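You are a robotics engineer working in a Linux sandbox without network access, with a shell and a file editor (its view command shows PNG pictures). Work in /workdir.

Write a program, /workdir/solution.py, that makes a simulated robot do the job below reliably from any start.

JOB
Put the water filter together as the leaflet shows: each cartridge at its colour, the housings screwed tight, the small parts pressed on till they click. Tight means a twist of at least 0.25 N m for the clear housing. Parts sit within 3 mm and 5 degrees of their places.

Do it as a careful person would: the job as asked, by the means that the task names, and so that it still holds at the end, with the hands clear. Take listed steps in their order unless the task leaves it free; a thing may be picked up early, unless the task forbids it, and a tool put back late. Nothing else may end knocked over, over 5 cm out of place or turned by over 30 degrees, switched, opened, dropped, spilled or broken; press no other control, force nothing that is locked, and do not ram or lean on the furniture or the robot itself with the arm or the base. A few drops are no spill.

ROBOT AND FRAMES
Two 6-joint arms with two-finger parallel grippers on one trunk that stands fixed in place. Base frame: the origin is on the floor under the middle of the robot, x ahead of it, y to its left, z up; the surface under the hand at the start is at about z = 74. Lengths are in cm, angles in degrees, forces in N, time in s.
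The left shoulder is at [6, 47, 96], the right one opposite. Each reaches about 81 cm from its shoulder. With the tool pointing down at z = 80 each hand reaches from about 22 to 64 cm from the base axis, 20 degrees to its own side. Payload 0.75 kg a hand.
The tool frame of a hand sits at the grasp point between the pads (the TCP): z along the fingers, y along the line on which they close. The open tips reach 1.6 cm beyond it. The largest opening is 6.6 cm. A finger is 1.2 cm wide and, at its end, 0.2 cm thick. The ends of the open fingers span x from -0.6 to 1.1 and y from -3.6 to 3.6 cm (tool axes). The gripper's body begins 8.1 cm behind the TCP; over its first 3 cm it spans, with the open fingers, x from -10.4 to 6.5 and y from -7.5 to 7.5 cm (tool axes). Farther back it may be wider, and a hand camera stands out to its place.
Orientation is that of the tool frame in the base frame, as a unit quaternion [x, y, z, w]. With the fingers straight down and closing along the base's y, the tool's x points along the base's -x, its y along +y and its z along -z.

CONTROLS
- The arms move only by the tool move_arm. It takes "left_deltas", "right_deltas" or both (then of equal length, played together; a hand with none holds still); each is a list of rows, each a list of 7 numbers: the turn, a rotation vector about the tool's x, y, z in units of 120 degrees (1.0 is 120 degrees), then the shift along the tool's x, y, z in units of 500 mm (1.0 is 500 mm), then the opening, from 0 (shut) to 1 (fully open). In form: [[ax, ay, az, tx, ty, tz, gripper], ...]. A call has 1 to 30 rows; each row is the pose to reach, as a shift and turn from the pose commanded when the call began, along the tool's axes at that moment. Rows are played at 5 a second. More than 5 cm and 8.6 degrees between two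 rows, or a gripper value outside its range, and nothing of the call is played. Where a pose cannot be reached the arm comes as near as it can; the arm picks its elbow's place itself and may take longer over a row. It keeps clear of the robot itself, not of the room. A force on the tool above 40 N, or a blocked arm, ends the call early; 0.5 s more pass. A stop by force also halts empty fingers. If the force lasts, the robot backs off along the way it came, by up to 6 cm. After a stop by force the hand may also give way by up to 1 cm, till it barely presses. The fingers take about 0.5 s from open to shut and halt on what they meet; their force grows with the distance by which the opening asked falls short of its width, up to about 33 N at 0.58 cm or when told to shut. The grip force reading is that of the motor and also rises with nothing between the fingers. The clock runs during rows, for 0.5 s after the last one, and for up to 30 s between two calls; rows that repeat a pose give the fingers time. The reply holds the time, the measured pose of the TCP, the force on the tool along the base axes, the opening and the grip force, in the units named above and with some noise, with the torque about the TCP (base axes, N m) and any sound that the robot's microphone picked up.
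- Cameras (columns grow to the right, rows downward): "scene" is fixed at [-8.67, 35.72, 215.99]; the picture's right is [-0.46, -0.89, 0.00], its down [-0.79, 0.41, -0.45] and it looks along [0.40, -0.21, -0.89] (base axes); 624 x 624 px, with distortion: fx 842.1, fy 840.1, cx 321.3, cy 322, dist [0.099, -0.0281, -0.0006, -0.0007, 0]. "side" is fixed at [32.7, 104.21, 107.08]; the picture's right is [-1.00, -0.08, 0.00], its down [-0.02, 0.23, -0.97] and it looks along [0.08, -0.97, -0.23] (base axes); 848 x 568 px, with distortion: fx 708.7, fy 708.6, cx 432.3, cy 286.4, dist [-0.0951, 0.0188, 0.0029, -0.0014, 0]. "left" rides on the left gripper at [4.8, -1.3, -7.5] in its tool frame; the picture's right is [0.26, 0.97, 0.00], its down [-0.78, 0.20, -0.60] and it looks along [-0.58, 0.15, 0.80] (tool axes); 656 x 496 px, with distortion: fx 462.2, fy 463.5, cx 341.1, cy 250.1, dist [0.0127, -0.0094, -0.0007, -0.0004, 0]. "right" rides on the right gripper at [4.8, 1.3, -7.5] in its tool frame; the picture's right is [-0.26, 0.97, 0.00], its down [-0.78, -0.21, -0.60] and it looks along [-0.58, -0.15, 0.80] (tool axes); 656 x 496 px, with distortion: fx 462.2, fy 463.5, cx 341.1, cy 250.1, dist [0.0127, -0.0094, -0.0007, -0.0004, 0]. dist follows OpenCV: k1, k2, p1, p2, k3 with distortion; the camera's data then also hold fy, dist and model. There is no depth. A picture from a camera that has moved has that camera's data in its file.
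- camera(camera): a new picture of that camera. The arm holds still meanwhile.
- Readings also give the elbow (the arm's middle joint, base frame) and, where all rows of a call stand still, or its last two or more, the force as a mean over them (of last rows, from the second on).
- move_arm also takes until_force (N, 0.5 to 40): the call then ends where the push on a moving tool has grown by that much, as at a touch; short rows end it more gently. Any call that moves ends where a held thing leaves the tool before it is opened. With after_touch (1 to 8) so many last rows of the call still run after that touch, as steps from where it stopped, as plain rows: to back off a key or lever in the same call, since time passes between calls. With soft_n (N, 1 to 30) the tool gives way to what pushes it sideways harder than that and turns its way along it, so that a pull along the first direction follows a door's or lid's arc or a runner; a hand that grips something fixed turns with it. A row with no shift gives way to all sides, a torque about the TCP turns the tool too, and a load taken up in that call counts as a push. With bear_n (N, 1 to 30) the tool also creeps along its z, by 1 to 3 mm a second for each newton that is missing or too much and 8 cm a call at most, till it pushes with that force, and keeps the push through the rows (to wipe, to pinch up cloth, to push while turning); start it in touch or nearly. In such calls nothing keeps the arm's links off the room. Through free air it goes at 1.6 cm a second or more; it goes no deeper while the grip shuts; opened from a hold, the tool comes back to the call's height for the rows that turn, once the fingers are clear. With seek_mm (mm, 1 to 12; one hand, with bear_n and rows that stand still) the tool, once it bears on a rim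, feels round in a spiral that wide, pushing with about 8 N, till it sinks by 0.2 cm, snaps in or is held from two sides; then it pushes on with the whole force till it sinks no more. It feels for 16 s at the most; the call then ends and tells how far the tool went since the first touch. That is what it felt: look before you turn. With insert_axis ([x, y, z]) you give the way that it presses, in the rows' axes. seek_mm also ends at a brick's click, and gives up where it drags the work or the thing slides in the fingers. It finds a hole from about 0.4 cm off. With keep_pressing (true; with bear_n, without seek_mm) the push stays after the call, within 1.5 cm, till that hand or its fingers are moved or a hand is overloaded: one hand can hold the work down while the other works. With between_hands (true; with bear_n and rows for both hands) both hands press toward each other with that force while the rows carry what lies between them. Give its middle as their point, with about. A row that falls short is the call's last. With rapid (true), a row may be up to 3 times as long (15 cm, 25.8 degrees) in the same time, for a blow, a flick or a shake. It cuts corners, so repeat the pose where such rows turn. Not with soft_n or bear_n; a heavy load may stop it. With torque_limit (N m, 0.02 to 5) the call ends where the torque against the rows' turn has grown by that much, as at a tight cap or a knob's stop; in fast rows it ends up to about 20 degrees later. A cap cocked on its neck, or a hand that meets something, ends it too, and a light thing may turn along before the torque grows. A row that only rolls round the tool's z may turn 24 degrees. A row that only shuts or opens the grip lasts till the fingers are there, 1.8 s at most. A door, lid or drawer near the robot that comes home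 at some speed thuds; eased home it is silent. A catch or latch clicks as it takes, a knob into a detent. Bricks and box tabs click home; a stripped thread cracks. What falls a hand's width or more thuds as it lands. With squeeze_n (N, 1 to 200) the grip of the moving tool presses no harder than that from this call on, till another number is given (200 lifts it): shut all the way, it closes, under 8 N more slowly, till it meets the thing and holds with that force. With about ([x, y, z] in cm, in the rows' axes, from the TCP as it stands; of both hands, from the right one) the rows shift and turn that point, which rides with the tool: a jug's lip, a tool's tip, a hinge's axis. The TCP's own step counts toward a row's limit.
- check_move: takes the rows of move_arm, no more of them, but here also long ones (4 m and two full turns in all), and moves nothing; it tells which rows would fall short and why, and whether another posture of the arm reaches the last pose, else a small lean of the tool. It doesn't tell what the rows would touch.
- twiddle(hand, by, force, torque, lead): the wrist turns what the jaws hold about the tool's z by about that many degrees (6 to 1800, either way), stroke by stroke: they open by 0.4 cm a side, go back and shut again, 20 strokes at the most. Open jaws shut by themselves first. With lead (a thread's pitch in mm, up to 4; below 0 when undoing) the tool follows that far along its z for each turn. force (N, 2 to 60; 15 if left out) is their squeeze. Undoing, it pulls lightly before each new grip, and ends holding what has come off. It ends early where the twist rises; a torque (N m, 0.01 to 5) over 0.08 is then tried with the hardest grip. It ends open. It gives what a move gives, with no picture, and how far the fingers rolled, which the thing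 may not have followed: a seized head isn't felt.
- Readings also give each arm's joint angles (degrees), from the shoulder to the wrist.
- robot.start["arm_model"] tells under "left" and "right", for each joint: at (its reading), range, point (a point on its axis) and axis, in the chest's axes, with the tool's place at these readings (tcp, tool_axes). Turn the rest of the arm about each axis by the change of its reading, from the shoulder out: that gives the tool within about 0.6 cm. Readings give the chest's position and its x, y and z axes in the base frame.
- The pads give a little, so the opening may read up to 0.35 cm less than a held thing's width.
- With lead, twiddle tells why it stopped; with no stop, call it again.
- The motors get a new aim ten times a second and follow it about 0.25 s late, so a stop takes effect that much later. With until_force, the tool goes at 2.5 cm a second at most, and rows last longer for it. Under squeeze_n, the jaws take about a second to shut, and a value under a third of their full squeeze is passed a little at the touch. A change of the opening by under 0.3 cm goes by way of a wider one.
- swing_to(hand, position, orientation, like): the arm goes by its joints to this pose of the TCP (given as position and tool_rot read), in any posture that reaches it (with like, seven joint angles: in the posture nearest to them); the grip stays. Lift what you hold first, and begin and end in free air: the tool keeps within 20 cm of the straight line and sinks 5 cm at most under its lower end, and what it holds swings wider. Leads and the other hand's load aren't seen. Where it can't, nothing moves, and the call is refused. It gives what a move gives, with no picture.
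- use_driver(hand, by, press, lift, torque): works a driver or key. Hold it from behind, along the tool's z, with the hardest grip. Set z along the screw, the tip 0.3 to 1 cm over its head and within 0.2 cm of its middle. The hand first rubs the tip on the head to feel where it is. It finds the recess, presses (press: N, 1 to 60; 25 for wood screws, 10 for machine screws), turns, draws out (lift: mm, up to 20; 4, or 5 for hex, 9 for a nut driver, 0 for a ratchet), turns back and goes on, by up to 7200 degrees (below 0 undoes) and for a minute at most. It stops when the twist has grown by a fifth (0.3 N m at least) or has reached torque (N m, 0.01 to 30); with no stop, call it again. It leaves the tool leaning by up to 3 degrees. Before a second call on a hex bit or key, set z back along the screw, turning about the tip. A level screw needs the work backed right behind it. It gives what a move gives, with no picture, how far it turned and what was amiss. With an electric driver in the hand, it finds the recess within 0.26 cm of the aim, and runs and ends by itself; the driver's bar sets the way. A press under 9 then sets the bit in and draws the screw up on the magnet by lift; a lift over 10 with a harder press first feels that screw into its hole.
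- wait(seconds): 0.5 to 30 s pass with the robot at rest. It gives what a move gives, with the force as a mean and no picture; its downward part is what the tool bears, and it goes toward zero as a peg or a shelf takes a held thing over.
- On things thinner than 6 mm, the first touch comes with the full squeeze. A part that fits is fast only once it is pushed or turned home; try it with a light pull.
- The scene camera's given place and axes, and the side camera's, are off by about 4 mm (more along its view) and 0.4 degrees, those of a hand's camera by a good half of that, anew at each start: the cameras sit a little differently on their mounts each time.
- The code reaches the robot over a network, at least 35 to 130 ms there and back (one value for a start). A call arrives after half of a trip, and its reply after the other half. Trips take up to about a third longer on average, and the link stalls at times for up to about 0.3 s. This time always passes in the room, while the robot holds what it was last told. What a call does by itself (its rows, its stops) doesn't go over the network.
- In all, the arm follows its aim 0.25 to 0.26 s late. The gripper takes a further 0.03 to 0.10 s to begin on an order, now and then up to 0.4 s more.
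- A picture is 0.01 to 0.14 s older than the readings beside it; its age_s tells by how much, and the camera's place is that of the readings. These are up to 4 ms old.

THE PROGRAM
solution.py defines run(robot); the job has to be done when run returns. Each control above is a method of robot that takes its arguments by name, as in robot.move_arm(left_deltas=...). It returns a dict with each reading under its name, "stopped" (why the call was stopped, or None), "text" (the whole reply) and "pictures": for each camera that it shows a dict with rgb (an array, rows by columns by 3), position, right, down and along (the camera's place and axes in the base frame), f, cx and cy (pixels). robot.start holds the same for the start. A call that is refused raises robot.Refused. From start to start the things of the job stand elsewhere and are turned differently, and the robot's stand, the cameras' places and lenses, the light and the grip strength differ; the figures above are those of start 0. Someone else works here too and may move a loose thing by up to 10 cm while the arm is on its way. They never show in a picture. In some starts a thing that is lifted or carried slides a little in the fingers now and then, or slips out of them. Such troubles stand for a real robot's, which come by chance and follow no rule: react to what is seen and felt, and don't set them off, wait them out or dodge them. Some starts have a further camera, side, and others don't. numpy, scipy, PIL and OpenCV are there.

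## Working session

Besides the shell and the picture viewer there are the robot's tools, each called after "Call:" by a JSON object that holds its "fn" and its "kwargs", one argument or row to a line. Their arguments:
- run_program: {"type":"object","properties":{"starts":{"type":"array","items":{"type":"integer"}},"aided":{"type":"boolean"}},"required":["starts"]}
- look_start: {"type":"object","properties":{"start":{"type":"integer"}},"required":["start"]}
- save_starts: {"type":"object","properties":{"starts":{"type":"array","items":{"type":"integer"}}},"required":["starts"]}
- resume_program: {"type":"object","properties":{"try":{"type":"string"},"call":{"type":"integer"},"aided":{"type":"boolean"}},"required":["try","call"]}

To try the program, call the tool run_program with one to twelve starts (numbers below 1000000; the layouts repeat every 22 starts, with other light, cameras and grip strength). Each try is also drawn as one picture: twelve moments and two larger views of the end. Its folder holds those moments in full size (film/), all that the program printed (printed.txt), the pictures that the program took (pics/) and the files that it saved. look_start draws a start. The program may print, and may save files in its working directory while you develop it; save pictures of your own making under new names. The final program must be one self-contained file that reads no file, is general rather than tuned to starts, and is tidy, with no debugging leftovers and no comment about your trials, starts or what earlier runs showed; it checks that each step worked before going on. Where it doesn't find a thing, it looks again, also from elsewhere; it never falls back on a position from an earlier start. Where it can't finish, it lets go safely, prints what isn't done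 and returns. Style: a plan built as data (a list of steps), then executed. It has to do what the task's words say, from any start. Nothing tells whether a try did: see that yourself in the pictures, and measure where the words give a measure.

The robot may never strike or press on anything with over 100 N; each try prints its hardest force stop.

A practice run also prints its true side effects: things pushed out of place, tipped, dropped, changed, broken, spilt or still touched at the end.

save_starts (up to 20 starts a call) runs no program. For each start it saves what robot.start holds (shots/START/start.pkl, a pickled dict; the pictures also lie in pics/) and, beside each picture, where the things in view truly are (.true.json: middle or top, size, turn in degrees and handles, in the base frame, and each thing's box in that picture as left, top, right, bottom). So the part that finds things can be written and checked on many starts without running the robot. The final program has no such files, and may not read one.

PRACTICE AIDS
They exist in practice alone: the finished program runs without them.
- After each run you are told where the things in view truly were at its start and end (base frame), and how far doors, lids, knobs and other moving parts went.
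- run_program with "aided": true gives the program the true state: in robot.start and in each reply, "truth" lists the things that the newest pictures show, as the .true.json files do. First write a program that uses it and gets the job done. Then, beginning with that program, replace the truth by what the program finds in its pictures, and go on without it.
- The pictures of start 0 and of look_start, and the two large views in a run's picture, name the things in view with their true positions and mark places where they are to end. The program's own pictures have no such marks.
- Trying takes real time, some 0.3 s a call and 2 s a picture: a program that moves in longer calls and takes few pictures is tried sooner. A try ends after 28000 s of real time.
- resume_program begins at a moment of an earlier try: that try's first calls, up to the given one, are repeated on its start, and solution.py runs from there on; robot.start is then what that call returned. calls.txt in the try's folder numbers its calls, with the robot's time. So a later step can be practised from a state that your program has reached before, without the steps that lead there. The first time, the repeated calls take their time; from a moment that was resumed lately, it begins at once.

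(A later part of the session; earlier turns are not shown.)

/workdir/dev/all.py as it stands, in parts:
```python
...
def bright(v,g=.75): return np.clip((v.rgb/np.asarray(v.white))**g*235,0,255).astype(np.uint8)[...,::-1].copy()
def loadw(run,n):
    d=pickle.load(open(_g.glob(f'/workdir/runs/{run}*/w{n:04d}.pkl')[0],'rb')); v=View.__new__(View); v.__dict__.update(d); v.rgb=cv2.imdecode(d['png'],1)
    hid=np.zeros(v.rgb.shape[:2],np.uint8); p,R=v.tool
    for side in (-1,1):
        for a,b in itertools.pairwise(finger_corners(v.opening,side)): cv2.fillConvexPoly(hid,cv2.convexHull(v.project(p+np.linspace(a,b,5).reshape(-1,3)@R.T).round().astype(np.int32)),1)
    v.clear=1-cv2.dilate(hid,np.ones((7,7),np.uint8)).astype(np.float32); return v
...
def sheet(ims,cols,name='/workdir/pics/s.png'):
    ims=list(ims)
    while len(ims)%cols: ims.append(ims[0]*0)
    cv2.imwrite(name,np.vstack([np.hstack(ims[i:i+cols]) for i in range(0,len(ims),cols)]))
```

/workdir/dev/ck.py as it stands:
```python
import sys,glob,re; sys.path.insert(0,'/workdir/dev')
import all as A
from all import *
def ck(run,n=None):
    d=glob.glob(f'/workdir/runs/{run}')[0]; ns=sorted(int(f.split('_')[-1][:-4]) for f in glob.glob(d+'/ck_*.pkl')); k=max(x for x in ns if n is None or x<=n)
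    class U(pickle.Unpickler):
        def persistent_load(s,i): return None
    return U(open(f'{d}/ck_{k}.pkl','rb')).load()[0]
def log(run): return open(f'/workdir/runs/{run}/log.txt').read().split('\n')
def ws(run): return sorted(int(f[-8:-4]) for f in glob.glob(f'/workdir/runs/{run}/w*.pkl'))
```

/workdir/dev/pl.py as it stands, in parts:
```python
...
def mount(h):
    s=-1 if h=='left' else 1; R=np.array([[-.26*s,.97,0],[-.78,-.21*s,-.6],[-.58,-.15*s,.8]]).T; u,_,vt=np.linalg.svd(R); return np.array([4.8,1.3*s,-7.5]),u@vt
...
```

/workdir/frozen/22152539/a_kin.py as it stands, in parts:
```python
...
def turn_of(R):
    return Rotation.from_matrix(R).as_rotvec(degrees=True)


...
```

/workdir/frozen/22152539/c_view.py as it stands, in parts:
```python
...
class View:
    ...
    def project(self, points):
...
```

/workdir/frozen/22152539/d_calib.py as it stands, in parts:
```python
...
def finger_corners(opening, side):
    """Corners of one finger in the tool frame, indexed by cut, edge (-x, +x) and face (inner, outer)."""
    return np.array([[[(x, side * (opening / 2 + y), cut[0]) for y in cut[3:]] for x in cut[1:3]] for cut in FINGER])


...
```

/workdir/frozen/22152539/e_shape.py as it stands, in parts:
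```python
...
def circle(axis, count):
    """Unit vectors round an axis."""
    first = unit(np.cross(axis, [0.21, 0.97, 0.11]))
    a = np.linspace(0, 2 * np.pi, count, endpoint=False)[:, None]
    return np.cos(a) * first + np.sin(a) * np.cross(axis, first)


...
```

```bash
cd /workdir && cut -c1-230 runs/029_start70/log.txt | head -150
```

```text
   [17 t=20.6] left hand out of reach, approached as far as the arm can: row 9 (row 9: the arm is stretched; short by 1.2 cm and 2.0 degrees)
  42 survey 0.42 0.79 [56.79 8.52 77.48] -90.65 ([1.16 0.13 -0.25 -3.89 0.00 -2.36] [0.05 0.18 -0.23 -1.13 1.06 2.09])
  42 found red seal 0.79 ([53.33 43.88 75.48] [0.00 0.00 1.00] 0.00)
  42 found red seal 0.74 ([61.92 46.17 75.48] [0.00 0.00 1.00] 0.00)
  42 found red seal 0.56 ([70.65 48.62 75.48] [0.00 0.00 1.00] 0.00)
  42 found orange cartridge 0.76 ([64.37 33.73 73.88] [0.00 0.00 1.00] 0.00)
  42 found black cartridge 0.54 ([37.95 27.80 73.88] [0.00 0.00 1.00] 0.00)
  42 found white cartridge 0.48 ([35.50 40.05 73.88] [0.00 0.00 1.00] 0.00)
  42 found clear housing 0.74 ([46.53 -19.10 73.88] [0.00 0.00 1.00] 0.00)
  42 found clear housing 0.71 ([44.60 -4.58 73.88] [0.00 0.00 1.00] 0.00)
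  42 found clear housing 0.65 ([66.83 -19.10 73.88] [0.00 0.00 1.00] 0.00)
  42 found blue end cap 0.72 ([36.55 14.85 73.88] [0.00 0.00 1.00] 0.00)
  42 found blue end cap 0.68 ([50.38 32.68 73.88] [0.00 0.00 1.00] 0.00)
  42 found blue end cap 0.43 ([28.15 1.55 73.88] [0.00 0.00 1.00] 0.00)
  42 found yellow drain cap 0.66 ([35.17 -2.32 73.88] [0.00 0.00 1.00] 0.00)
  42 found green elbow 0.64 ([58.62 -21.55 73.88] [0.00 0.00 1.00] -135.00)
  42 found black knob 0.47 ([32.00 -31.00 73.88] [0.00 0.00 1.00] 0.00)
  42 found chrome spout 0.25 ([36.20 -12.10 73.88] [0.00 0.00 1.00] -135.00)
== checkpoint 42 t=52.0 real=92 ('seal', 'red', (5.0, 2.5), 0) mem=320 cpu=10
  42 early ()
== checkpoint 42 t=52.0 real=96 ('seal', 'red', (5.0, 2.5), 0) mem=320 cpu=12
  42 pick red seal [53.33 43.88 75.48] left 0.19 34 110 0.21 True
  46 base [-0.02 -0.07 -0.00] 0.14 0.70
  48 locate red seal [-0.07 -0.17 0.04] [0.00 -0.00 0.00] 0.78 0.84 1.00
  52 locate red seal [-0.04 0.03 0.08] [-0.00 -0.00 -0.00] 0.69 0.68 1.00
  56 at grasp [-0.11 0.12 0.00] [0.24 -0.26 0.45] [-3.70 1.00 0.00]
  57 closed 3.90 5.86 [-0.13 0.11 0.01] [0.29 -0.26 0.54]
  57 TROUBLE the fingers did not close well on the red seal
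  63     weak red seal 0.29
  63     weak red seal 0.50
  63 found red seal 0.00 None
  63 pick red seal [61.92 46.17 75.48] left 0.19 34 280 0.23 True
  65 locate red seal [-0.16 0.63 0.05] [0.00 -0.00 -0.00] 0.79 0.80 1.00
  66     weak red seal 0.43
  69 locate red seal [-0.07 -0.02 0.07] [0.00 0.00 -0.00] 0.78 0.63 1.00
  73 at grasp [-0.03 0.40 0.42] [0.52 -0.27 0.76] [7.00 -0.50 2.70]
  74 closed 5.70 5.86 [0.02 0.35 0.41] [0.41 -0.36 0.27]
  76 in hand [-0.04 0.03 0.02] [0.00 0.00 -0.00] 0.76 1
  76 next stop 8.38 [27.50 11.50 73.88] False
  78     weak red seal 0.49
  79 in hand [-0.00 0.00 -0.00] [0.00 0.00 -0.00] 0.79 1
  84 set down [-0.32 0.47 1.08] [0.20 1.90 14.50]
  87 pick red seal [70.65 48.62 75.48] left 0.19 41 310 0.69 True
  89 locate red seal [-0.51 1.38 0.04] [0.00 -0.00 0.00] 0.73 0.83 0.82
  90 pick red seal [70.14 50.00 75.52] left 0.19 41 310 0.58 True
  92 locate red seal [-0.04 0.01 0.03] [0.00 0.00 -0.00] 0.80 0.85 1.00
  96 locate red seal [-0.05 -0.01 0.06] [-0.00 -0.00 -0.00] 0.69 0.66 1.00
 100 at grasp [-0.11 0.25 0.42] [0.15 -0.02 -0.02] [8.10 1.70 0.00]
 101 closed 4.33 5.86 [-0.06 0.16 0.37] [0.17 -0.30 -0.43]
 101 TROUBLE the fingers did not close well on the red seal
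 106     weak red seal 0.21
 106 found red seal 0.90 ([67.00 46.35 75.48] [0.00 0.00 1.00] 0.00)
 106 found red seal 0.87 ([49.50 37.25 75.48] [0.00 0.00 1.00] 0.00)
 106 pick red seal [49.50 37.25 75.48] left 0.19 34 240 0.21 True
 108 locate red seal [-1.24 0.41 -0.01] [-0.00 0.00 -0.00] 0.32 0.35 1.00
 109 pick red seal [48.26 37.66 75.47] left 0.19 34 250 0.22 True
 111 locate red seal [-0.19 0.02 -0.01] [-0.00 0.00 -0.00] 0.36 0.37 1.00
 115 locate red seal [0.04 0.01 -0.05] [0.00 0.00 -0.00] 0.25 0.02 1.00
 115 TROUBLE the red seal is not where it was
 120 found red seal 0.00 None
 120 pick red seal [67.00 46.35 75.48] left 0.19 41 20 1.75 True
 122 locate red seal [0.30 0.00 0.05] [0.00 -0.00 -0.00] 0.78 0.86 1.00
 126 locate red seal [-0.08 -0.01 0.09] [0.00 0.00 0.00] 0.80 0.78 1.00
 130 at grasp [0.45 -0.00 0.49] [0.92 -0.66 0.61] [-4.00 0.20 2.70]
 131 closed 0.49 5.86 [0.45 -0.19 0.47] [0.22 -0.87 0.47]
 131 TROUBLE the fingers did not close well on the red seal
 136     weak red seal 0.00
 136 found red seal 0.89 ([49.50 37.25 75.48] [0.00 0.00 1.00] 0.00)
 136 found red seal 0.85 ([65.95 54.05 75.48] [0.00 0.00 1.00] 0.00)
 136 pick red seal [65.95 54.05 75.48] left 0.19 48 300 1.55 True
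 138 locate red seal [0.20 0.24 -0.00] [0.00 -0.00 0.00] 0.27 0.44 1.00
 138 TROUBLE the red seal is not where it was
 143 found red seal 0.00 None
 143 pick red seal [49.50 37.25 75.48] left 0.19 48 270 1.59 True
 145 locate red seal [-1.20 0.46 -0.01] [0.00 0.00 -0.00] 0.36 0.35 1.00
 146 pick red seal [48.30 37.71 75.47] left 0.19 48 260 1.67 True
 148 locate red seal [-0.17 0.03 -0.00] [0.00 0.00 0.00] 0.39 0.37 1.00
 152 locate red seal [0.19 0.01 -0.07] [0.00 0.00 0.00] 0.26 0.02 1.00
 152 TROUBLE the red seal is not where it was
 157 found red seal 0.85 ([65.95 54.05 75.48] [0.00 0.00 1.00] 0.00)
 157 found red seal 0.00 None
 157 pick red seal [65.95 54.05 75.48] left 0.19 34 350 2.23 True
 159 locate red seal [0.54 0.21 -0.00] [0.00 0.00 0.00] 0.21 0.45 1.00
 159 TROUBLE the red seal is not where it was
 164 found red seal 0.00 None
 164 found red seal 0.00 None
 164 pick red seal [27.18 11.97 73.88] left 0.19 34 280 3.25 True
 166 locate red seal [0.16 0.07 -0.01] [0.00 0.00 -0.00] 0.92 0.93 1.00
 170 locate red seal [-0.02 0.04 0.03] [0.00 -0.00 0.00] 0.89 0.86 1.00
 175 at grasp [0.26 -0.42 -0.09] [-0.11 -0.01 0.31] [0.90 0.80 9.80]
   [176 t=332.7] stops so far: 1, the hardest at 40 N | stopped in row 1 (left hand): the force on the tool passed its limit at 40 N (the readings are from after the stop); the commanded pose is now the measured one
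 176 closed 0.58 5.86 [0.15 -0.45 -0.09] [-0.49 0.01 -0.44]
 176 TROUBLE the fingers did not close well on the red seal
   [177 t=334.0] stops so far: 1, the hardest at 40 N
   [178 t=335.3] stops so far: 1, the hardest at 40 N
   [179 t=336.7] stops so far: 1, the hardest at 40 N
   [180 t=340.1] stops so far: 1, the hardest at 40 N
   [181 t=341.0] stops so far: 1, the hardest at 40 N
== end t=341.0 real=540
```

View /workdir/runs/029_start70/film.png

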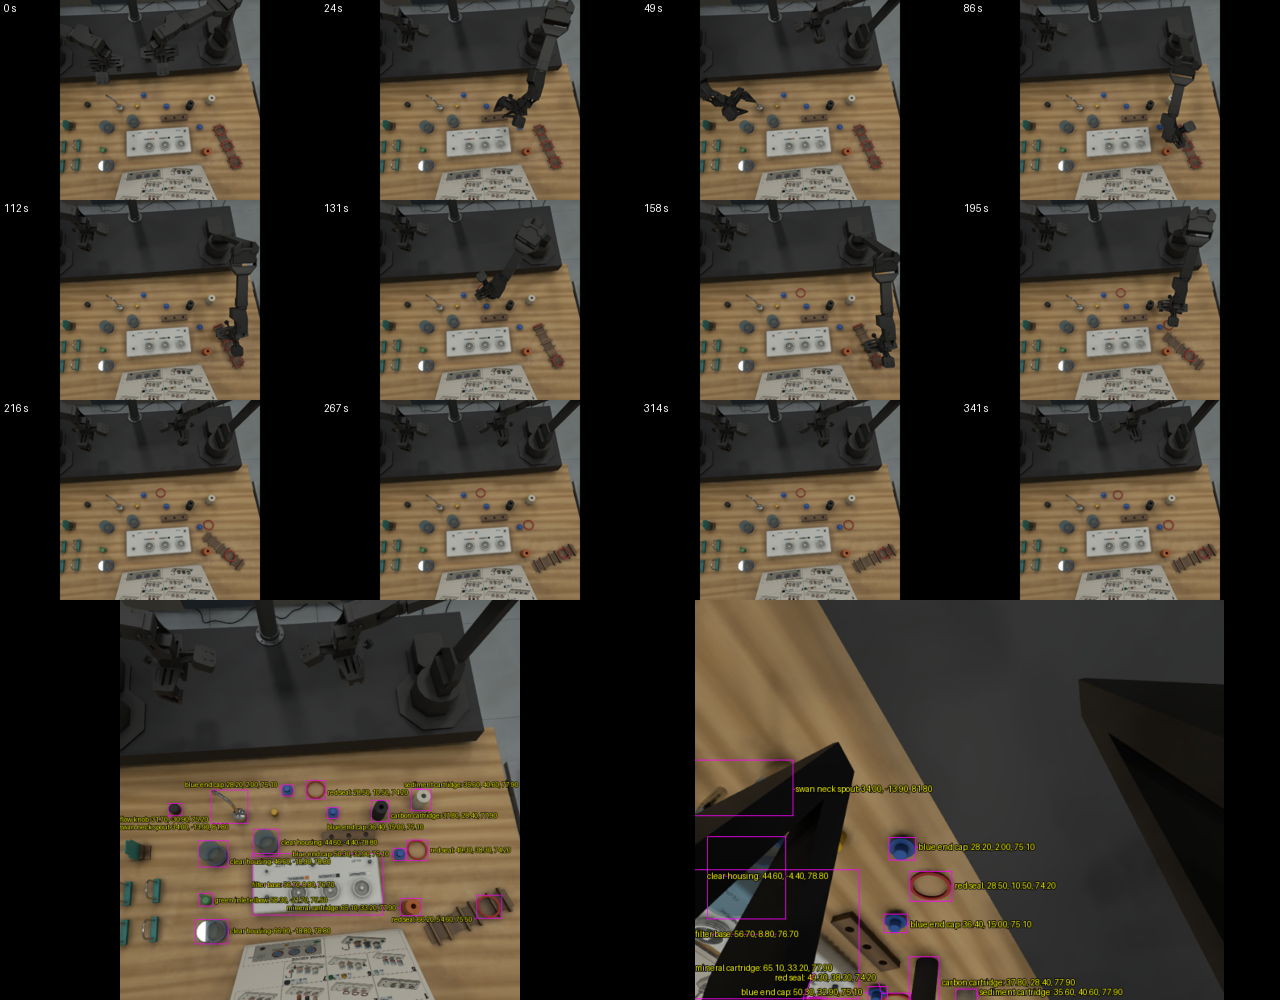

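```bash
cd /workdir && cat src/d_calib.py; ls runs/029_start70 | head -80; grep -h " survey " runs/02[89]*/log.txt
```

```text
# ---------------------------------------------------------------- hand cameras and calibration

# Cuts through a finger in the tool frame: z, from x, to x, and its inner and outer face beyond half the opening.
FINGER = np.array([[1.64, -0.19, 0.79, 0.0, 0.27], [-2.0, -1.44, 1.56, 0.34, 1.73],
                   [-3.6, -2.0, 2.1, 0.45, 2.4], [-4.8, -2.4, 2.8, 0.45, 2.9], [-8.1, -2.4, 2.8, 0.45, 3.0]])


def finger_corners(opening, side):
    """Corners of one finger in the tool frame, indexed by cut, edge (-x, +x) and face (inner, outer)."""
    return np.array([[[(x, side * (opening / 2 + y), cut[0]) for y in cut[3:]] for x in cut[1:3]] for cut in FINGER])


def moved_by(pose, x):
    """A pose shifted by x[:3] and turned by x[3:], both along its parent's axes."""
    return pose[0] + x[:3], rot_vec(x[3:6]) @ pose[1]


class HandCamera:
    """The camera on one gripper: where it is said to sit in the tool frame, and where it truly does."""

    def __init__(self, arm):
        self.arm = arm
        self.said = self.mount = self.white = None

    def snap(self):
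        view = View(self.arm.robot.camera(camera=self.arm.hand)["pictures"][self.arm.hand])
        view.opening, view.q, view.as_read = self.arm.opening, self.arm.q, (view.p, view.R)
        return view

    def look(self):
        view = self.snap()
        self.read_joints(view)
        self.place(view)
        return view

    def read_joints(self, view):
        """The joint readings at the moment of the picture."""
        R = view.as_read[1] @ self.said[1].T
        q = inverse(self.arm.hand, view.as_read[0] - R @ self.said[0], R)
        if np.abs(q - view.q).max() < 3:
            view.q = q

    def place(self, view):
        """Gives the view its true pose and masks the fingers."""
        p, R = view.tool = forward(self.arm.hand, view.q + self.arm.offset)
        view.p, view.R, view.white = p + R @ self.mount[0], R @ self.mount[1], self.white
        hidden = np.zeros(view.clear.shape, np.uint8)
        for side in (-1, 1):
            for front, back in itertools.pairwise(finger_corners(view.opening, side)):
                pixels = view.project(p + np.linspace(front, back, 5).reshape(-1, 3) @ R.T)
                cv2.fillConvexPoly(hidden, cv2.convexHull(pixels.round().astype(np.int32)), 1)
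        view.clear = 1 - cv2.dilate(hidden, np.ones((7, 7), np.uint8)).astype(np.float32)

    def find_fingers(self, views):
        """Finds the mount from the outline of the open fingers, which stands still while the room changes."""
        tools = [forward(self.arm.hand, view.q) for view in views]
        self.said = (np.mean([R.T @ (v.as_read[0] - p) for v, (p, R) in zip(views, tools)], 0),
                     Rotation.from_matrix([R.T @ v.as_read[1] for v, (_, R) in zip(views, tools)]).mean().as_matrix())
        view = copy.copy(views[0])
        self.white = view.white
        image = (np.mean([v.rgb for v in views], 0) / view.white).astype(np.float32)
        points, tangents = [], []
        for side in (-1, 1):
            c = finger_corners(view.opening, side)
            for a, b, low, high in ((c[0, 0, 0], c[0, 1, 0], 0.2, 0.8), (c[0, 0, 0], c[1, 0, 0], 0.06, 0.9),
                                    (c[0, 1, 1], c[1, 1, 1], 0.08, 0.7)):
                points += [a + (b - a) * t for t in np.linspace(low, high, 12)]
                tangents += [b - a] * 12
        points, tangents, x = np.array(points), np.array(tangents), np.zeros(6)

        def pixels_at(x):
            view.p, view.R = moved_by(self.said, x)
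            return view.project(points)

        for reach in (30, 16, 8, 4, 2):
            pixels_at(x)
            pixels, across = view.normals(points, tangents)
            found, weights = view.edges(pixels, across, reach, cv2.GaussianBlur(image, (0, 0), 1) * 0.5, False)
            x, information = refine(lambda x: ((pixels_at(x) - pixels) * across).sum(1) - found, weights * 0.5,
                                    x, np.zeros(6), np.repeat([0.2, 0.25], 3), reach / 2)
        self.mount = moved_by(self.said, x)
        return information


def track_features(views):
    """Spots seen in several views: for each sighting its view, its spot and its ray's slopes."""
    sift, slopes, looks = cv2.SIFT_create(1200, contrastThreshold=0.02), [], []
    for view in views:
        grey = cv2.cvtColor(view.rgb, cv2.COLOR_RGB2GRAY)
        grey = np.clip(grey * (230 / np.percentile(grey, 98)), 0, 255).astype(np.uint8)
        spots, look = sift.detectAndCompute(grey, cv2.erode(view.clear, np.ones((15, 15))).astype(np.uint8))
        slopes.append(view.slopes([s.pt for s in spots]) if spots else np.zeros((0, 2)))
        looks.append(np.sqrt(look / look.sum(1, keepdims=True)) if spots else np.zeros((0, 128)))
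    first = np.r_[0, np.cumsum([len(s) for s in slopes])]
    links = []
    for i, j in itertools.combinations([k for k, s in enumerate(slopes) if len(s) > 20], 2):
        gap = 2 - 2 * looks[i] @ looks[j].T
        nearest = np.partition(gap, 1, axis=1)
        a = np.flatnonzero(nearest[:, 0] < 0.55 * nearest[:, 1])
        b = gap[a].argmin(1)
        if len(a) >= 20:
            agree = cv2.findEssentialMat(slopes[i][a], slopes[j][b], np.eye(3), cv2.RANSAC, 0.999, 0.002)[1]
            links += list(np.c_[first[i] + a, first[j] + b][agree.ravel() > 0])
    graph = coo_matrix((np.ones(len(links)), np.array(links).T), shape=(first[-1],) * 2)
    spot = connected_components(graph, directed=False)[1]
    seen_by = np.repeat(np.arange(len(views)), np.diff(first))
    count = np.bincount(spot)
    keep = ((count >= 3) & (count == np.bincount(np.unique(np.c_[spot, seen_by], axis=0)[:, 0])))[spot]
    return seen_by[keep], np.unique(spot[keep], return_inverse=True)[1], np.vstack(slopes)[keep]


def sum_by(index, values):
    total = np.zeros((index.max() + 1, *values.shape[1:]))
    np.add.at(total, index, values)
    return total


def calibrate(cameras, tours):
    """Finds the joints' zero errors and the cameras' mounts with which all views agree.
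    Gives the spots that were seen, in the room, and the remaining miss in pixels."""
    prior = block_diag(*[block_diag(np.diag(1 / np.array([1, 1, 1, 4, 4, 4]) ** 2.0), camera.find_fingers(tour))
                         for camera, tour in zip(cameras, tours)])
    for camera, tour in zip(cameras, tours):
        for view in tour:
            camera.read_joints(view)
            camera.place(view)
    views = [view for tour in tours for view in tour]
    seen_by, spot, slopes = track_features(views)

    def poses(x):
        found = []
        for camera, tour, y in zip(cameras, tours, x.reshape(-1, 12)):
            at, turned = moved_by(camera.mount, y[6:])
            found += [(p + R @ at, R @ turned) for p, R in (forward(camera.arm.hand, v.q + y[:6]) for v in tour)]
        return (np.array(part)[seen_by] for part in zip(*found))

    x = np.zeros(len(prior))
    p, R = poses(x)
    d = np.einsum("nij,nj->ni", R, np.c_[slopes, np.ones(len(slopes))])
    away = np.eye(3) - d[:, :, None] * d[:, None] / (d ** 2).sum(1)[:, None, None]
    points = np.linalg.solve(sum_by(spot, away) + 1e-4 * np.eye(3), sum_by(spot, away @ p[..., None]))[..., 0]
    for round_ in range(12):
        p, R = poses(x)
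        c = np.einsum("nji,nj->ni", R, points[spot] - p)
        depth = np.maximum(c[:, 2:], 5)
        r = (c[:, :2] / depth - slopes) * 460
        w = 0.3 * (c[:, 2] > 8) / np.sqrt(1 + (norm(r) / max(0.7, 30 * 0.5 ** round_)) ** 2)
        D = np.concatenate([np.eye(2) / depth[..., None], -(c[:, :2] / depth ** 2)[..., None]], 2)
        D *= 460 * w[:, None, None]
        Jp = D @ R.transpose(0, 2, 1)
        Jx = D @ np.stack([np.einsum("nji,nj->ni", R2, points[spot] - p2) - c
                           for p2, R2 in (poses(x + 1e-3 * e) for e in np.eye(len(x)))], -1) / 1e-3
        JpT, rw = Jp.transpose(0, 2, 1), (r * w[:, None])[..., None]
        own = np.linalg.inv(sum_by(spot, JpT @ Jp) + 1e-3 * np.eye(3))
        mixed, pull = sum_by(spot, JpT @ Jx), sum_by(spot, JpT @ rw)
        S = np.einsum("nab,nac->bc", Jx, Jx) - np.einsum("nab,nac->bc", mixed, own @ mixed) + prior
        g = np.einsum("nab,nac->b", Jx, rw) - np.einsum("nab,nac->b", mixed, own @ pull) + prior @ x
        step = -np.linalg.solve(S, g)
        x, points = x + step, points - (own @ (pull + (mixed @ step)[..., None]))[..., 0]
    for camera, tour, y in zip(cameras, tours, x.reshape(-1, 12)):
        camera.arm.offset, camera.mount = y[:6], moved_by(camera.mount, y[6:])
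        for view in tour:
            camera.place(view)
    return points, np.median(norm(r))
calls.pkl
calls.txt
ck_42.pkl
film
film.png
log.txt
pics
printed.txt
solution.py
v0048_locate.jpg
v0052_locate.jpg
v0065_locate.jpg
v0069_locate.jpg
v0076_held.jpg
v0079_held.jpg
v0089_locate.jpg
v0092_locate.jpg
v0096_locate.jpg
v0108_locate.jpg
v0111_locate.jpg
v0115_locate.jpg
v0122_locate.jpg
v0126_locate.jpg
v0138_locate.jpg
v0145_locate.jpg
v0148_locate.jpg
v0152_locate.jpg
v0159_locate.jpg
v0166_locate.jpg
v0170_locate.jpg
w0044.pkl
w0046.pkl
w0048.pkl
w0052.pkl
w0065.pkl
w0069.pkl
w0076.pkl
w0079.pkl
w0089.pkl
w0092.pkl
w0096.pkl
w0108.pkl
w0111.pkl
w0115.pkl
w0122.pkl
w0126.pkl
w0138.pkl
w0145.pkl
w0148.pkl
w0152.pkl
w0159.pkl
w0166.pkl
w0170.pkl
  44 survey 0.32 0.81 [58.68 4.03 77.50] -86.78 ([-0.87 0.00 0.26 1.52 -0.23 -2.26] [-0.19 0.13 0.24 -0.28 1.13 -0.62])
  44 survey 0.35 0.75 [60.38 8.70 77.67] 92.36 ([-1.19 0.06 0.05 4.34 0.73 -0.13] [0.47 -0.16 0.21 -0.51 -0.07 -0.45])
  44 survey 0.32 0.81 [59.83 6.94 77.60] -97.24 ([0.91 -0.18 0.09 -2.95 -0.31 3.45] [-0.84 -0.34 0.56 1.45 0.20 -1.79])
  42 survey 0.35 0.75 [59.35 -15.55 77.59] -88.82 ([-0.04 0.16 -0.34 1.11 -1.83 -2.91] [-0.76 0.05 -0.41 2.56 -2.84 2.41])
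  42 survey 0.34 0.81 [59.69 8.54 77.40] -86.93 ([0.71 -0.05 0.15 -2.74 -0.43 -2.70] [-0.88 0.08 0.39 1.59 0.59 0.08])
  44 survey 0.35 0.77 [64.65 -12.03 77.10] -89.62 ([1.65 0.23 0.06 -4.12 0.69 0.26] [-1.05 0.26 0.12 2.96 0.33 -0.32])
  42 survey 0.35 0.82 [57.75 10.15 77.65] -94.04 ([0.45 -0.19 0.11 0.04 0.19 0.17] [-1.34 -0.29 0.26 4.70 -1.21 -0.03])
  44 survey 0.34 0.80 [58.11 0.32 77.70] -95.08 ([-0.10 0.25 -0.35 -1.78 -2.61 -0.03] [0.39 0.20 -0.07 -3.56 0.32 1.53])
  44 survey 0.29 0.79 [56.69 -0.74 77.76] -91.43 ([-0.53 -0.22 0.17 1.68 -0.24 0.25] [0.92 0.32 -0.68 -2.48 0.21 0.92])
  42 survey 0.32 0.76 [58.99 8.61 77.83] -93.92 ([-1.17 -0.19 0.11 2.76 -1.99 -2.08] [-1.80 -0.08 -0.45 4.51 0.56 -2.72])
  44 survey 0.36 0.80 [56.83 -1.12 77.87] -90.23 ([-0.06 -0.04 -0.31 0.98 2.05 0.12] [-1.07 -0.37 0.19 3.44 1.11 1.61])
  44 survey 0.30 0.74 [60.34 8.63 77.66] 92.47 ([-1.34 0.13 0.01 4.37 0.77 -0.35] [0.34 -0.03 0.04 -0.48 0.03 -0.57])
  42 survey 0.31 0.77 [59.83 10.78 77.43] 88.92 ([-0.46 0.28 0.05 2.84 0.98 -0.21] [0.44 0.14 0.10 0.51 -1.51 -4.55])
  42 survey 0.42 0.79 [56.79 8.52 77.48] -90.65 ([1.16 0.13 -0.25 -3.89 0.00 -2.36] [0.05 0.18 -0.23 -1.13 1.06 2.09])
  42 survey 0.36 0.78 [61.67 11.84 78.04] 90.86 ([0.41 -0.42 -0.12 -0.57 0.39 1.54] [0.00 -0.60 0.11 0.45 -1.01 3.51])
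  44 survey 0.29 0.84 [65.50 16.25 77.98] -93.44 ([-0.03 -0.14 -0.34 1.15 2.21 4.03] [0.20 -0.45 0.29 0.22 -0.57 1.30])
  44 survey 0.34 0.79 [61.94 7.14 78.08] -91.80 ([0.61 -0.21 -0.42 0.80 0.46 -0.27] [-0.40 -0.32 -0.61 3.27 -2.38 -2.02])
  42 survey 0.37 0.78 [61.02 -11.75 77.76] -90.40 ([0.63 -0.35 0.22 -0.91 1.34 -1.87] [0.38 -0.43 0.51 -0.21 -1.06 -0.96])
  42 survey 0.33 0.80 [58.95 -9.41 77.53] -96.47 ([0.57 0.00 0.13 -1.06 0.61 5.41] [1.86 0.26 -0.24 -4.31 0.01 3.47])
  40 survey 0.26 0.81 [59.06 9.61 77.67] -90.39 ([-0.35 -0.03 -0.14 -0.18 -0.70 -4.70] [0.54 -0.06 0.22 -2.99 0.48 1.24])
```

```bash
cd /workdir && cat dev/sh.py dev/calls.py; cd runs/029_start70; python ../../dev/sh.py 3 0.65 v0048_locate.jpg v0052_locate.jpg v0069_locate.jpg v0076_held.jpg v0079_held.jpg v0170_locate.jpg
```

```text
import sys,cv2,numpy as np,glob
# usage: sh.py cols scale files...
cols,sc=int(sys.argv[1]),float(sys.argv[2]); ims=[]
for f in sys.argv[3:]:
    im=cv2.resize(cv2.imread(f),(int(656*sc),int(496*sc)),interpolation=cv2.INTER_AREA if sc<1 else cv2.INTER_CUBIC)
    cv2.putText(im,f.split('/')[-1][:-4],(5,15),0,.5,(0,255,255),1); ims.append(im)
while len(ims)%cols: ims.append(ims[0]*0)
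cv2.imwrite('/workdir/pics/s.png',np.vstack([np.hstack(ims[i:i+cols]) for i in range(0,len(ims),cols)]))
import sys; sys.path.insert(0,'/workdir/dev')
from all import *
import glob
run,first,a,b=sys.argv[1],*map(int,sys.argv[2:5])
f=open(glob.glob(f'/workdir/runs/{run}*/calls.pkl')[0],'rb'); n=first
while True:
    try: name,kw,o=pickle.load(f)
    except EOFError: break
    if a<=n<=b and name=='move_arm':
        h=[k for k in kw if 'deltas' in k][0].split('_')[0]; rows=np.array(kw[h+'_deltas']); R=Rotation.from_quat(o[h+'_tool_rot']).as_matrix()
        print(n,o['time_s'],h,len(rows),'last row',R@rows[-1,3:6]*50,(R@rows[-1,:3]*120).round(1),round(rows[-1,6],2),'pos',np.array(o[h+'_position']),'F',np.array(o[h+'_contact_force']),'q',np.array(o[h+'_joint angles']).round(0),o.get('heard',''),(o['stopped'] or '')[:40])
    n+=1
```

View /workdir/pics/s.png

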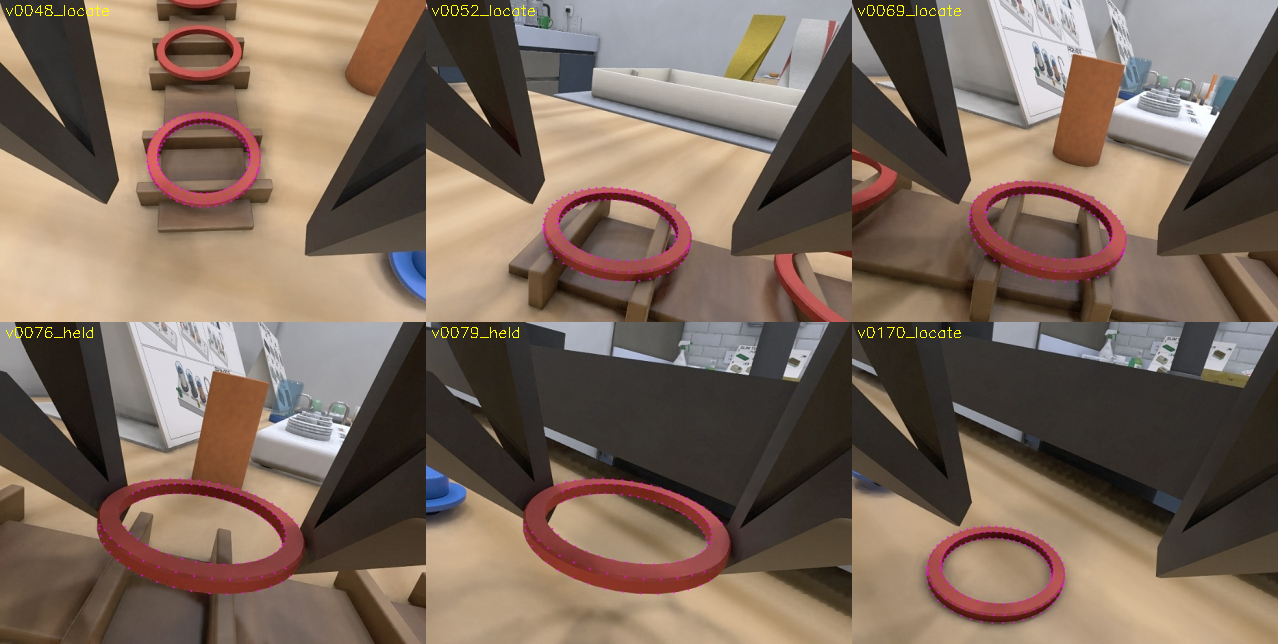

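```bash
cd /workdir && cat dev/all.py dev/rp.py; cat > /tmp/m1.py <<'E'
from ck import *
import glob
for d in sorted(glob.glob('/workdir/runs/02[89]_*')):
    run=d.split('/')[-1]; f=ck(run,46)
    print(run,*[f"{c.arm.hand[0]} dp={(c.mount[0]-c.said[0]).round(2)} dR={turn_of(c.mount[1]@c.said[1].T).round(1)}" for c in f.cameras.values()])
E
dev/py /tmp/m1.py
```

```text
# development only: loads the source parts into this module
import glob as _g, pickle, time, sys, json, types, os
_SRC=os.environ.get('SRC','/workdir/src')
def note(*a): pass
def shot(*a): pass
for _f in sorted(_g.glob(_SRC+'/*.py')): exec(compile(open(_f).read(),_f,'exec'))
np.set_printoptions(precision=2,suppress=True,linewidth=220)
def bright(v,g=.75): return np.clip((v.rgb/np.asarray(v.white))**g*235,0,255).astype(np.uint8)[...,::-1].copy()
def loadw(run,n):
    d=pickle.load(open(_g.glob(f'/workdir/runs/{run}*/w{n:04d}.pkl')[0],'rb')); v=View.__new__(View); v.__dict__.update(d); v.rgb=cv2.imdecode(d['png'],1)
    hid=np.zeros(v.rgb.shape[:2],np.uint8); p,R=v.tool
    for side in (-1,1):
        for a,b in itertools.pairwise(finger_corners(v.opening,side)): cv2.fillConvexPoly(hid,cv2.convexHull(v.project(p+np.linspace(a,b,5).reshape(-1,3)@R.T).round().astype(np.int32)),1)
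    v.clear=1-cv2.dilate(hid,np.ones((7,7),np.uint8)).astype(np.float32); return v
def over(v,Ts,text=''):
    im=bright(v)
    for T in Ts:
        for p in v.project(outline(v,T,np.vstack(Ts),6)[0]): cv2.circle(im,tuple((p*8).round().astype(int)),8,(255,0,255),-1,cv2.LINE_AA,3)
    im=im[::-1,::-1].copy(); cv2.putText(im,text,(5,20),0,.6,(0,255,255),2); return im
def sheet(ims,cols,name='/workdir/pics/s.png'):
    ims=list(ims)
    while len(ims)%cols: ims.append(ims[0]*0)
    cv2.imwrite(name,np.vstack([np.hstack(ims[i:i+cols]) for i in range(0,len(ims),cols)]))
# development only: replays the replies of a recorded run
import sys,resource,glob; sys.path.insert(0,'/workdir/dev')
import all as A
from all import *
class Replay:
    class Refused(Exception): pass
    def __init__(s,run,n=0):
        s.d=glob.glob(f'/workdir/runs/{run}')[0]; s.f=open(s.d+'/calls.pkl','rb'); s.n=-1; s.files={c:sorted(glob.glob(f'{s.d}/pics/*_{c}*.png'),key=lambda p:int(p.split('/')[-1].split('_')[0])) for c in ('left','right','scene','side')}; s.start=s.next('start')
        while s.n<n: s.next(None,False)
    def next(s,name,load=True):
        k,kw,o=pickle.load(s.f); s.n+=1; assert name in(k,None),(k,name,s.n)
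        for c,d in o.get('pictures',{}).items():
            p=s.files[c].pop(0)
            if load: d['rgb']=cv2.imread(p)[...,::-1].copy()
        return o
    def __getattr__(s,name): return lambda **kw: s.next(name)
def fmt(x):
    if isinstance(x,(float,np.floating)): return f'{x:.2f}'
    if isinstance(x,np.ndarray): return '['+' '.join(fmt(v) for v in x)+']'
    if isinstance(x,(tuple,list)): return '('+' '.join(fmt(v) for v in x)+')'
    return str(x)
def mem(): return resource.getrusage(0).ru_maxrss//1000
def loud(): A.note=lambda *a: print(mem(),f'{time.process_time():.0f}s',*map(fmt,a),flush=True)
def scene_of(run,n,f):
    d=json.load(open(glob.glob(f'/workdir/runs/{run}/pics/{n:03d}_scene.json')[0])); return d
if __name__=='__main__':
    loud(); r=Replay(sys.argv[1]); f=Fitter(r); print(mem())
    for nm in ('calibrate','track_features','find_base','fit_base','find_leaflet'):
        def w(g,nm=nm):
            def h(*a,**k):
                o=g(*a,**k); print('  ',nm,mem()); return o
            return h
        setattr(A,nm,w(getattr(A,nm)))
    print(f.survey(),mem())
028_start44 l dp=[0.12 0.11 0.28] dR=[-0.1 -0.2 -0.2] r dp=[0.09 0.14 0.05] dR=[ 0.2 -0.1  0.2]
028_start46 l dp=[ 0.35  0.15 -0.24] dR=[-0.2 -0.1 -0.2] r dp=[0.18 0.24 0.4 ] dR=[ 0.3 -0.2 -0.1]
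028_start50 l dp=[-0.19  0.06  0.28] dR=[ 0.   0.1 -0. ] r dp=[-0.05  0.18  0.39] dR=[ 0.2 -0.2  0.1]
028_start51 l dp=[0.29 0.13 0.01] dR=[-0.1  0.   0.1] r dp=[ 0.19 -0.24  0.22] dR=[-0.   0.   0.1]
028_start52 l dp=[ 0.16 -0.05 -0.15] dR=[0.  0.1 0.2] r dp=[ 0.31  0.18 -0.16] dR=[ 0.  -0.1  0.4]
028_start53 l dp=[-0.09 -0.1   0.01] dR=[-0.1 -0.3 -0.1] r dp=[0.1  0.14 0.2 ] dR=[-0.2  0.  -0.2]
028_start54 l dp=[-0.36  0.08  0.53] dR=[ 0.1 -0.1  0.1] r dp=[ 0.18  0.19 -0.32] dR=[ 0.3 -0.2 -0.1]
028_start57 l dp=[-0.02 -0.25 -0.08] dR=[-0.   0.3  0. ] r dp=[-0.07  0.01  0.28] dR=[0.  0.  0.2]
028_start59 l dp=[-0.25 -0.19  0.18] dR=[-0.  -0.2  0.1] r dp=[-0.15 -0.12  0.71] dR=[ 0.2 -0.2 -0.2]
028_start61 l dp=[-0.   -0.1   0.18] dR=[-0.2 -0.2  0.1] r dp=[ 0.01 -0.08  0.1 ] dR=[ 0.2 -0.1 -0. ]
029_start67 l dp=[ 0.07 -0.08  0.13] dR=[-0.2 -0.2 -0.3] r dp=[ 0.25  0.21 -0.01] dR=[ 0.1 -0.1 -0.2]
029_start68 l dp=[-0.25  0.14  0.23] dR=[-0.1 -0.2  0. ] r dp=[-0.08  0.17 -0.1 ] dR=[-0.1 -0.2 -0.1]
029_start69 l dp=[ 0.1  -0.04 -0.11] dR=[-0.3  0.  -0.1] r dp=[0.03 0.06 0.21] dR=[ 0.3 -0.2 -0.2]
029_start70 l dp=[-0.06  0.05  0.1 ] dR=[-0.1 -0.2 -0.2] r dp=[-0.08  0.17 -0.07] dR=[-0.2 -0.4  0.1]
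029_start71 l dp=[-0.05 -0.08 -0.14] dR=[-0.   0.   0.2] r dp=[ 0.07 -0.04  0.3 ] dR=[-0.1 -0.2  0.1]
029_start77 l dp=[ 0.06  0.23 -0.2 ] dR=[ 0.   0.1 -0. ] r dp=[0.11 0.5  0.14] dR=[-0.  -0.1 -0.1]
029_start78 l dp=[ 0.17 -0.17  0.1 ] dR=[-0.2 -0.1  0.2] r dp=[-0.39  0.01  0.23] dR=[-0.1 -0.3  0.2]
029_start80 l dp=[-0.01  0.05  0.09] dR=[0.2 0.2 0.1] r dp=[-0.07  0.09  0.11] dR=[ 0.1 -0.1  0.4]
029_start82 l dp=[-0.21 -0.13  0.47] dR=[ 0.  -0.1  0.1] r dp=[-0.35 -0.16  0.08] dR=[-0.1  0.  -0.2]
029_start85 l dp=[-0.05  0.03 -0.04] dR=[-0.2 -0.3 -0.2] r dp=[-0.05  0.01  0.1 ] dR=[ 0.1 -0.3 -0.1]
```

```bash
cd /workdir && cat > /tmp/m2.py <<'E'
from ck import *
def fing(v,text):
    im=bright(v,.5); p,R=v.tool
    for side in (-1,1):
        c=finger_corners(v.opening,side)
        for a,b in ((c[0,0,0],c[0,1,0]),(c[0,0,0],c[1,0,0]),(c[0,1,1],c[1,1,1]),(c[0,1,0],c[1,1,0]),(c[0,0,1],c[1,0,1])):
            for q in v.project(p+np.linspace(a,b,14)@R.T): cv2.circle(im,tuple((q*8).round().astype(int)),8,(255,0,255),-1,cv2.LINE_AA,3)
    im=im[::-1,::-1].copy(); cv2.putText(im,text,(5,20),0,.6,(0,255,255),2); return im
if __name__=='__main__': sheet([fing(loadw(r,n),f'{r} {n}') for r,n in (('029_start70',48),('029_start70',170),('029_start69',ws('029_start69')[2]),('029_start67',ws('029_start67')[2]))],2)
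E
dev/py /tmp/m2.py
```

```text
(no output)
```

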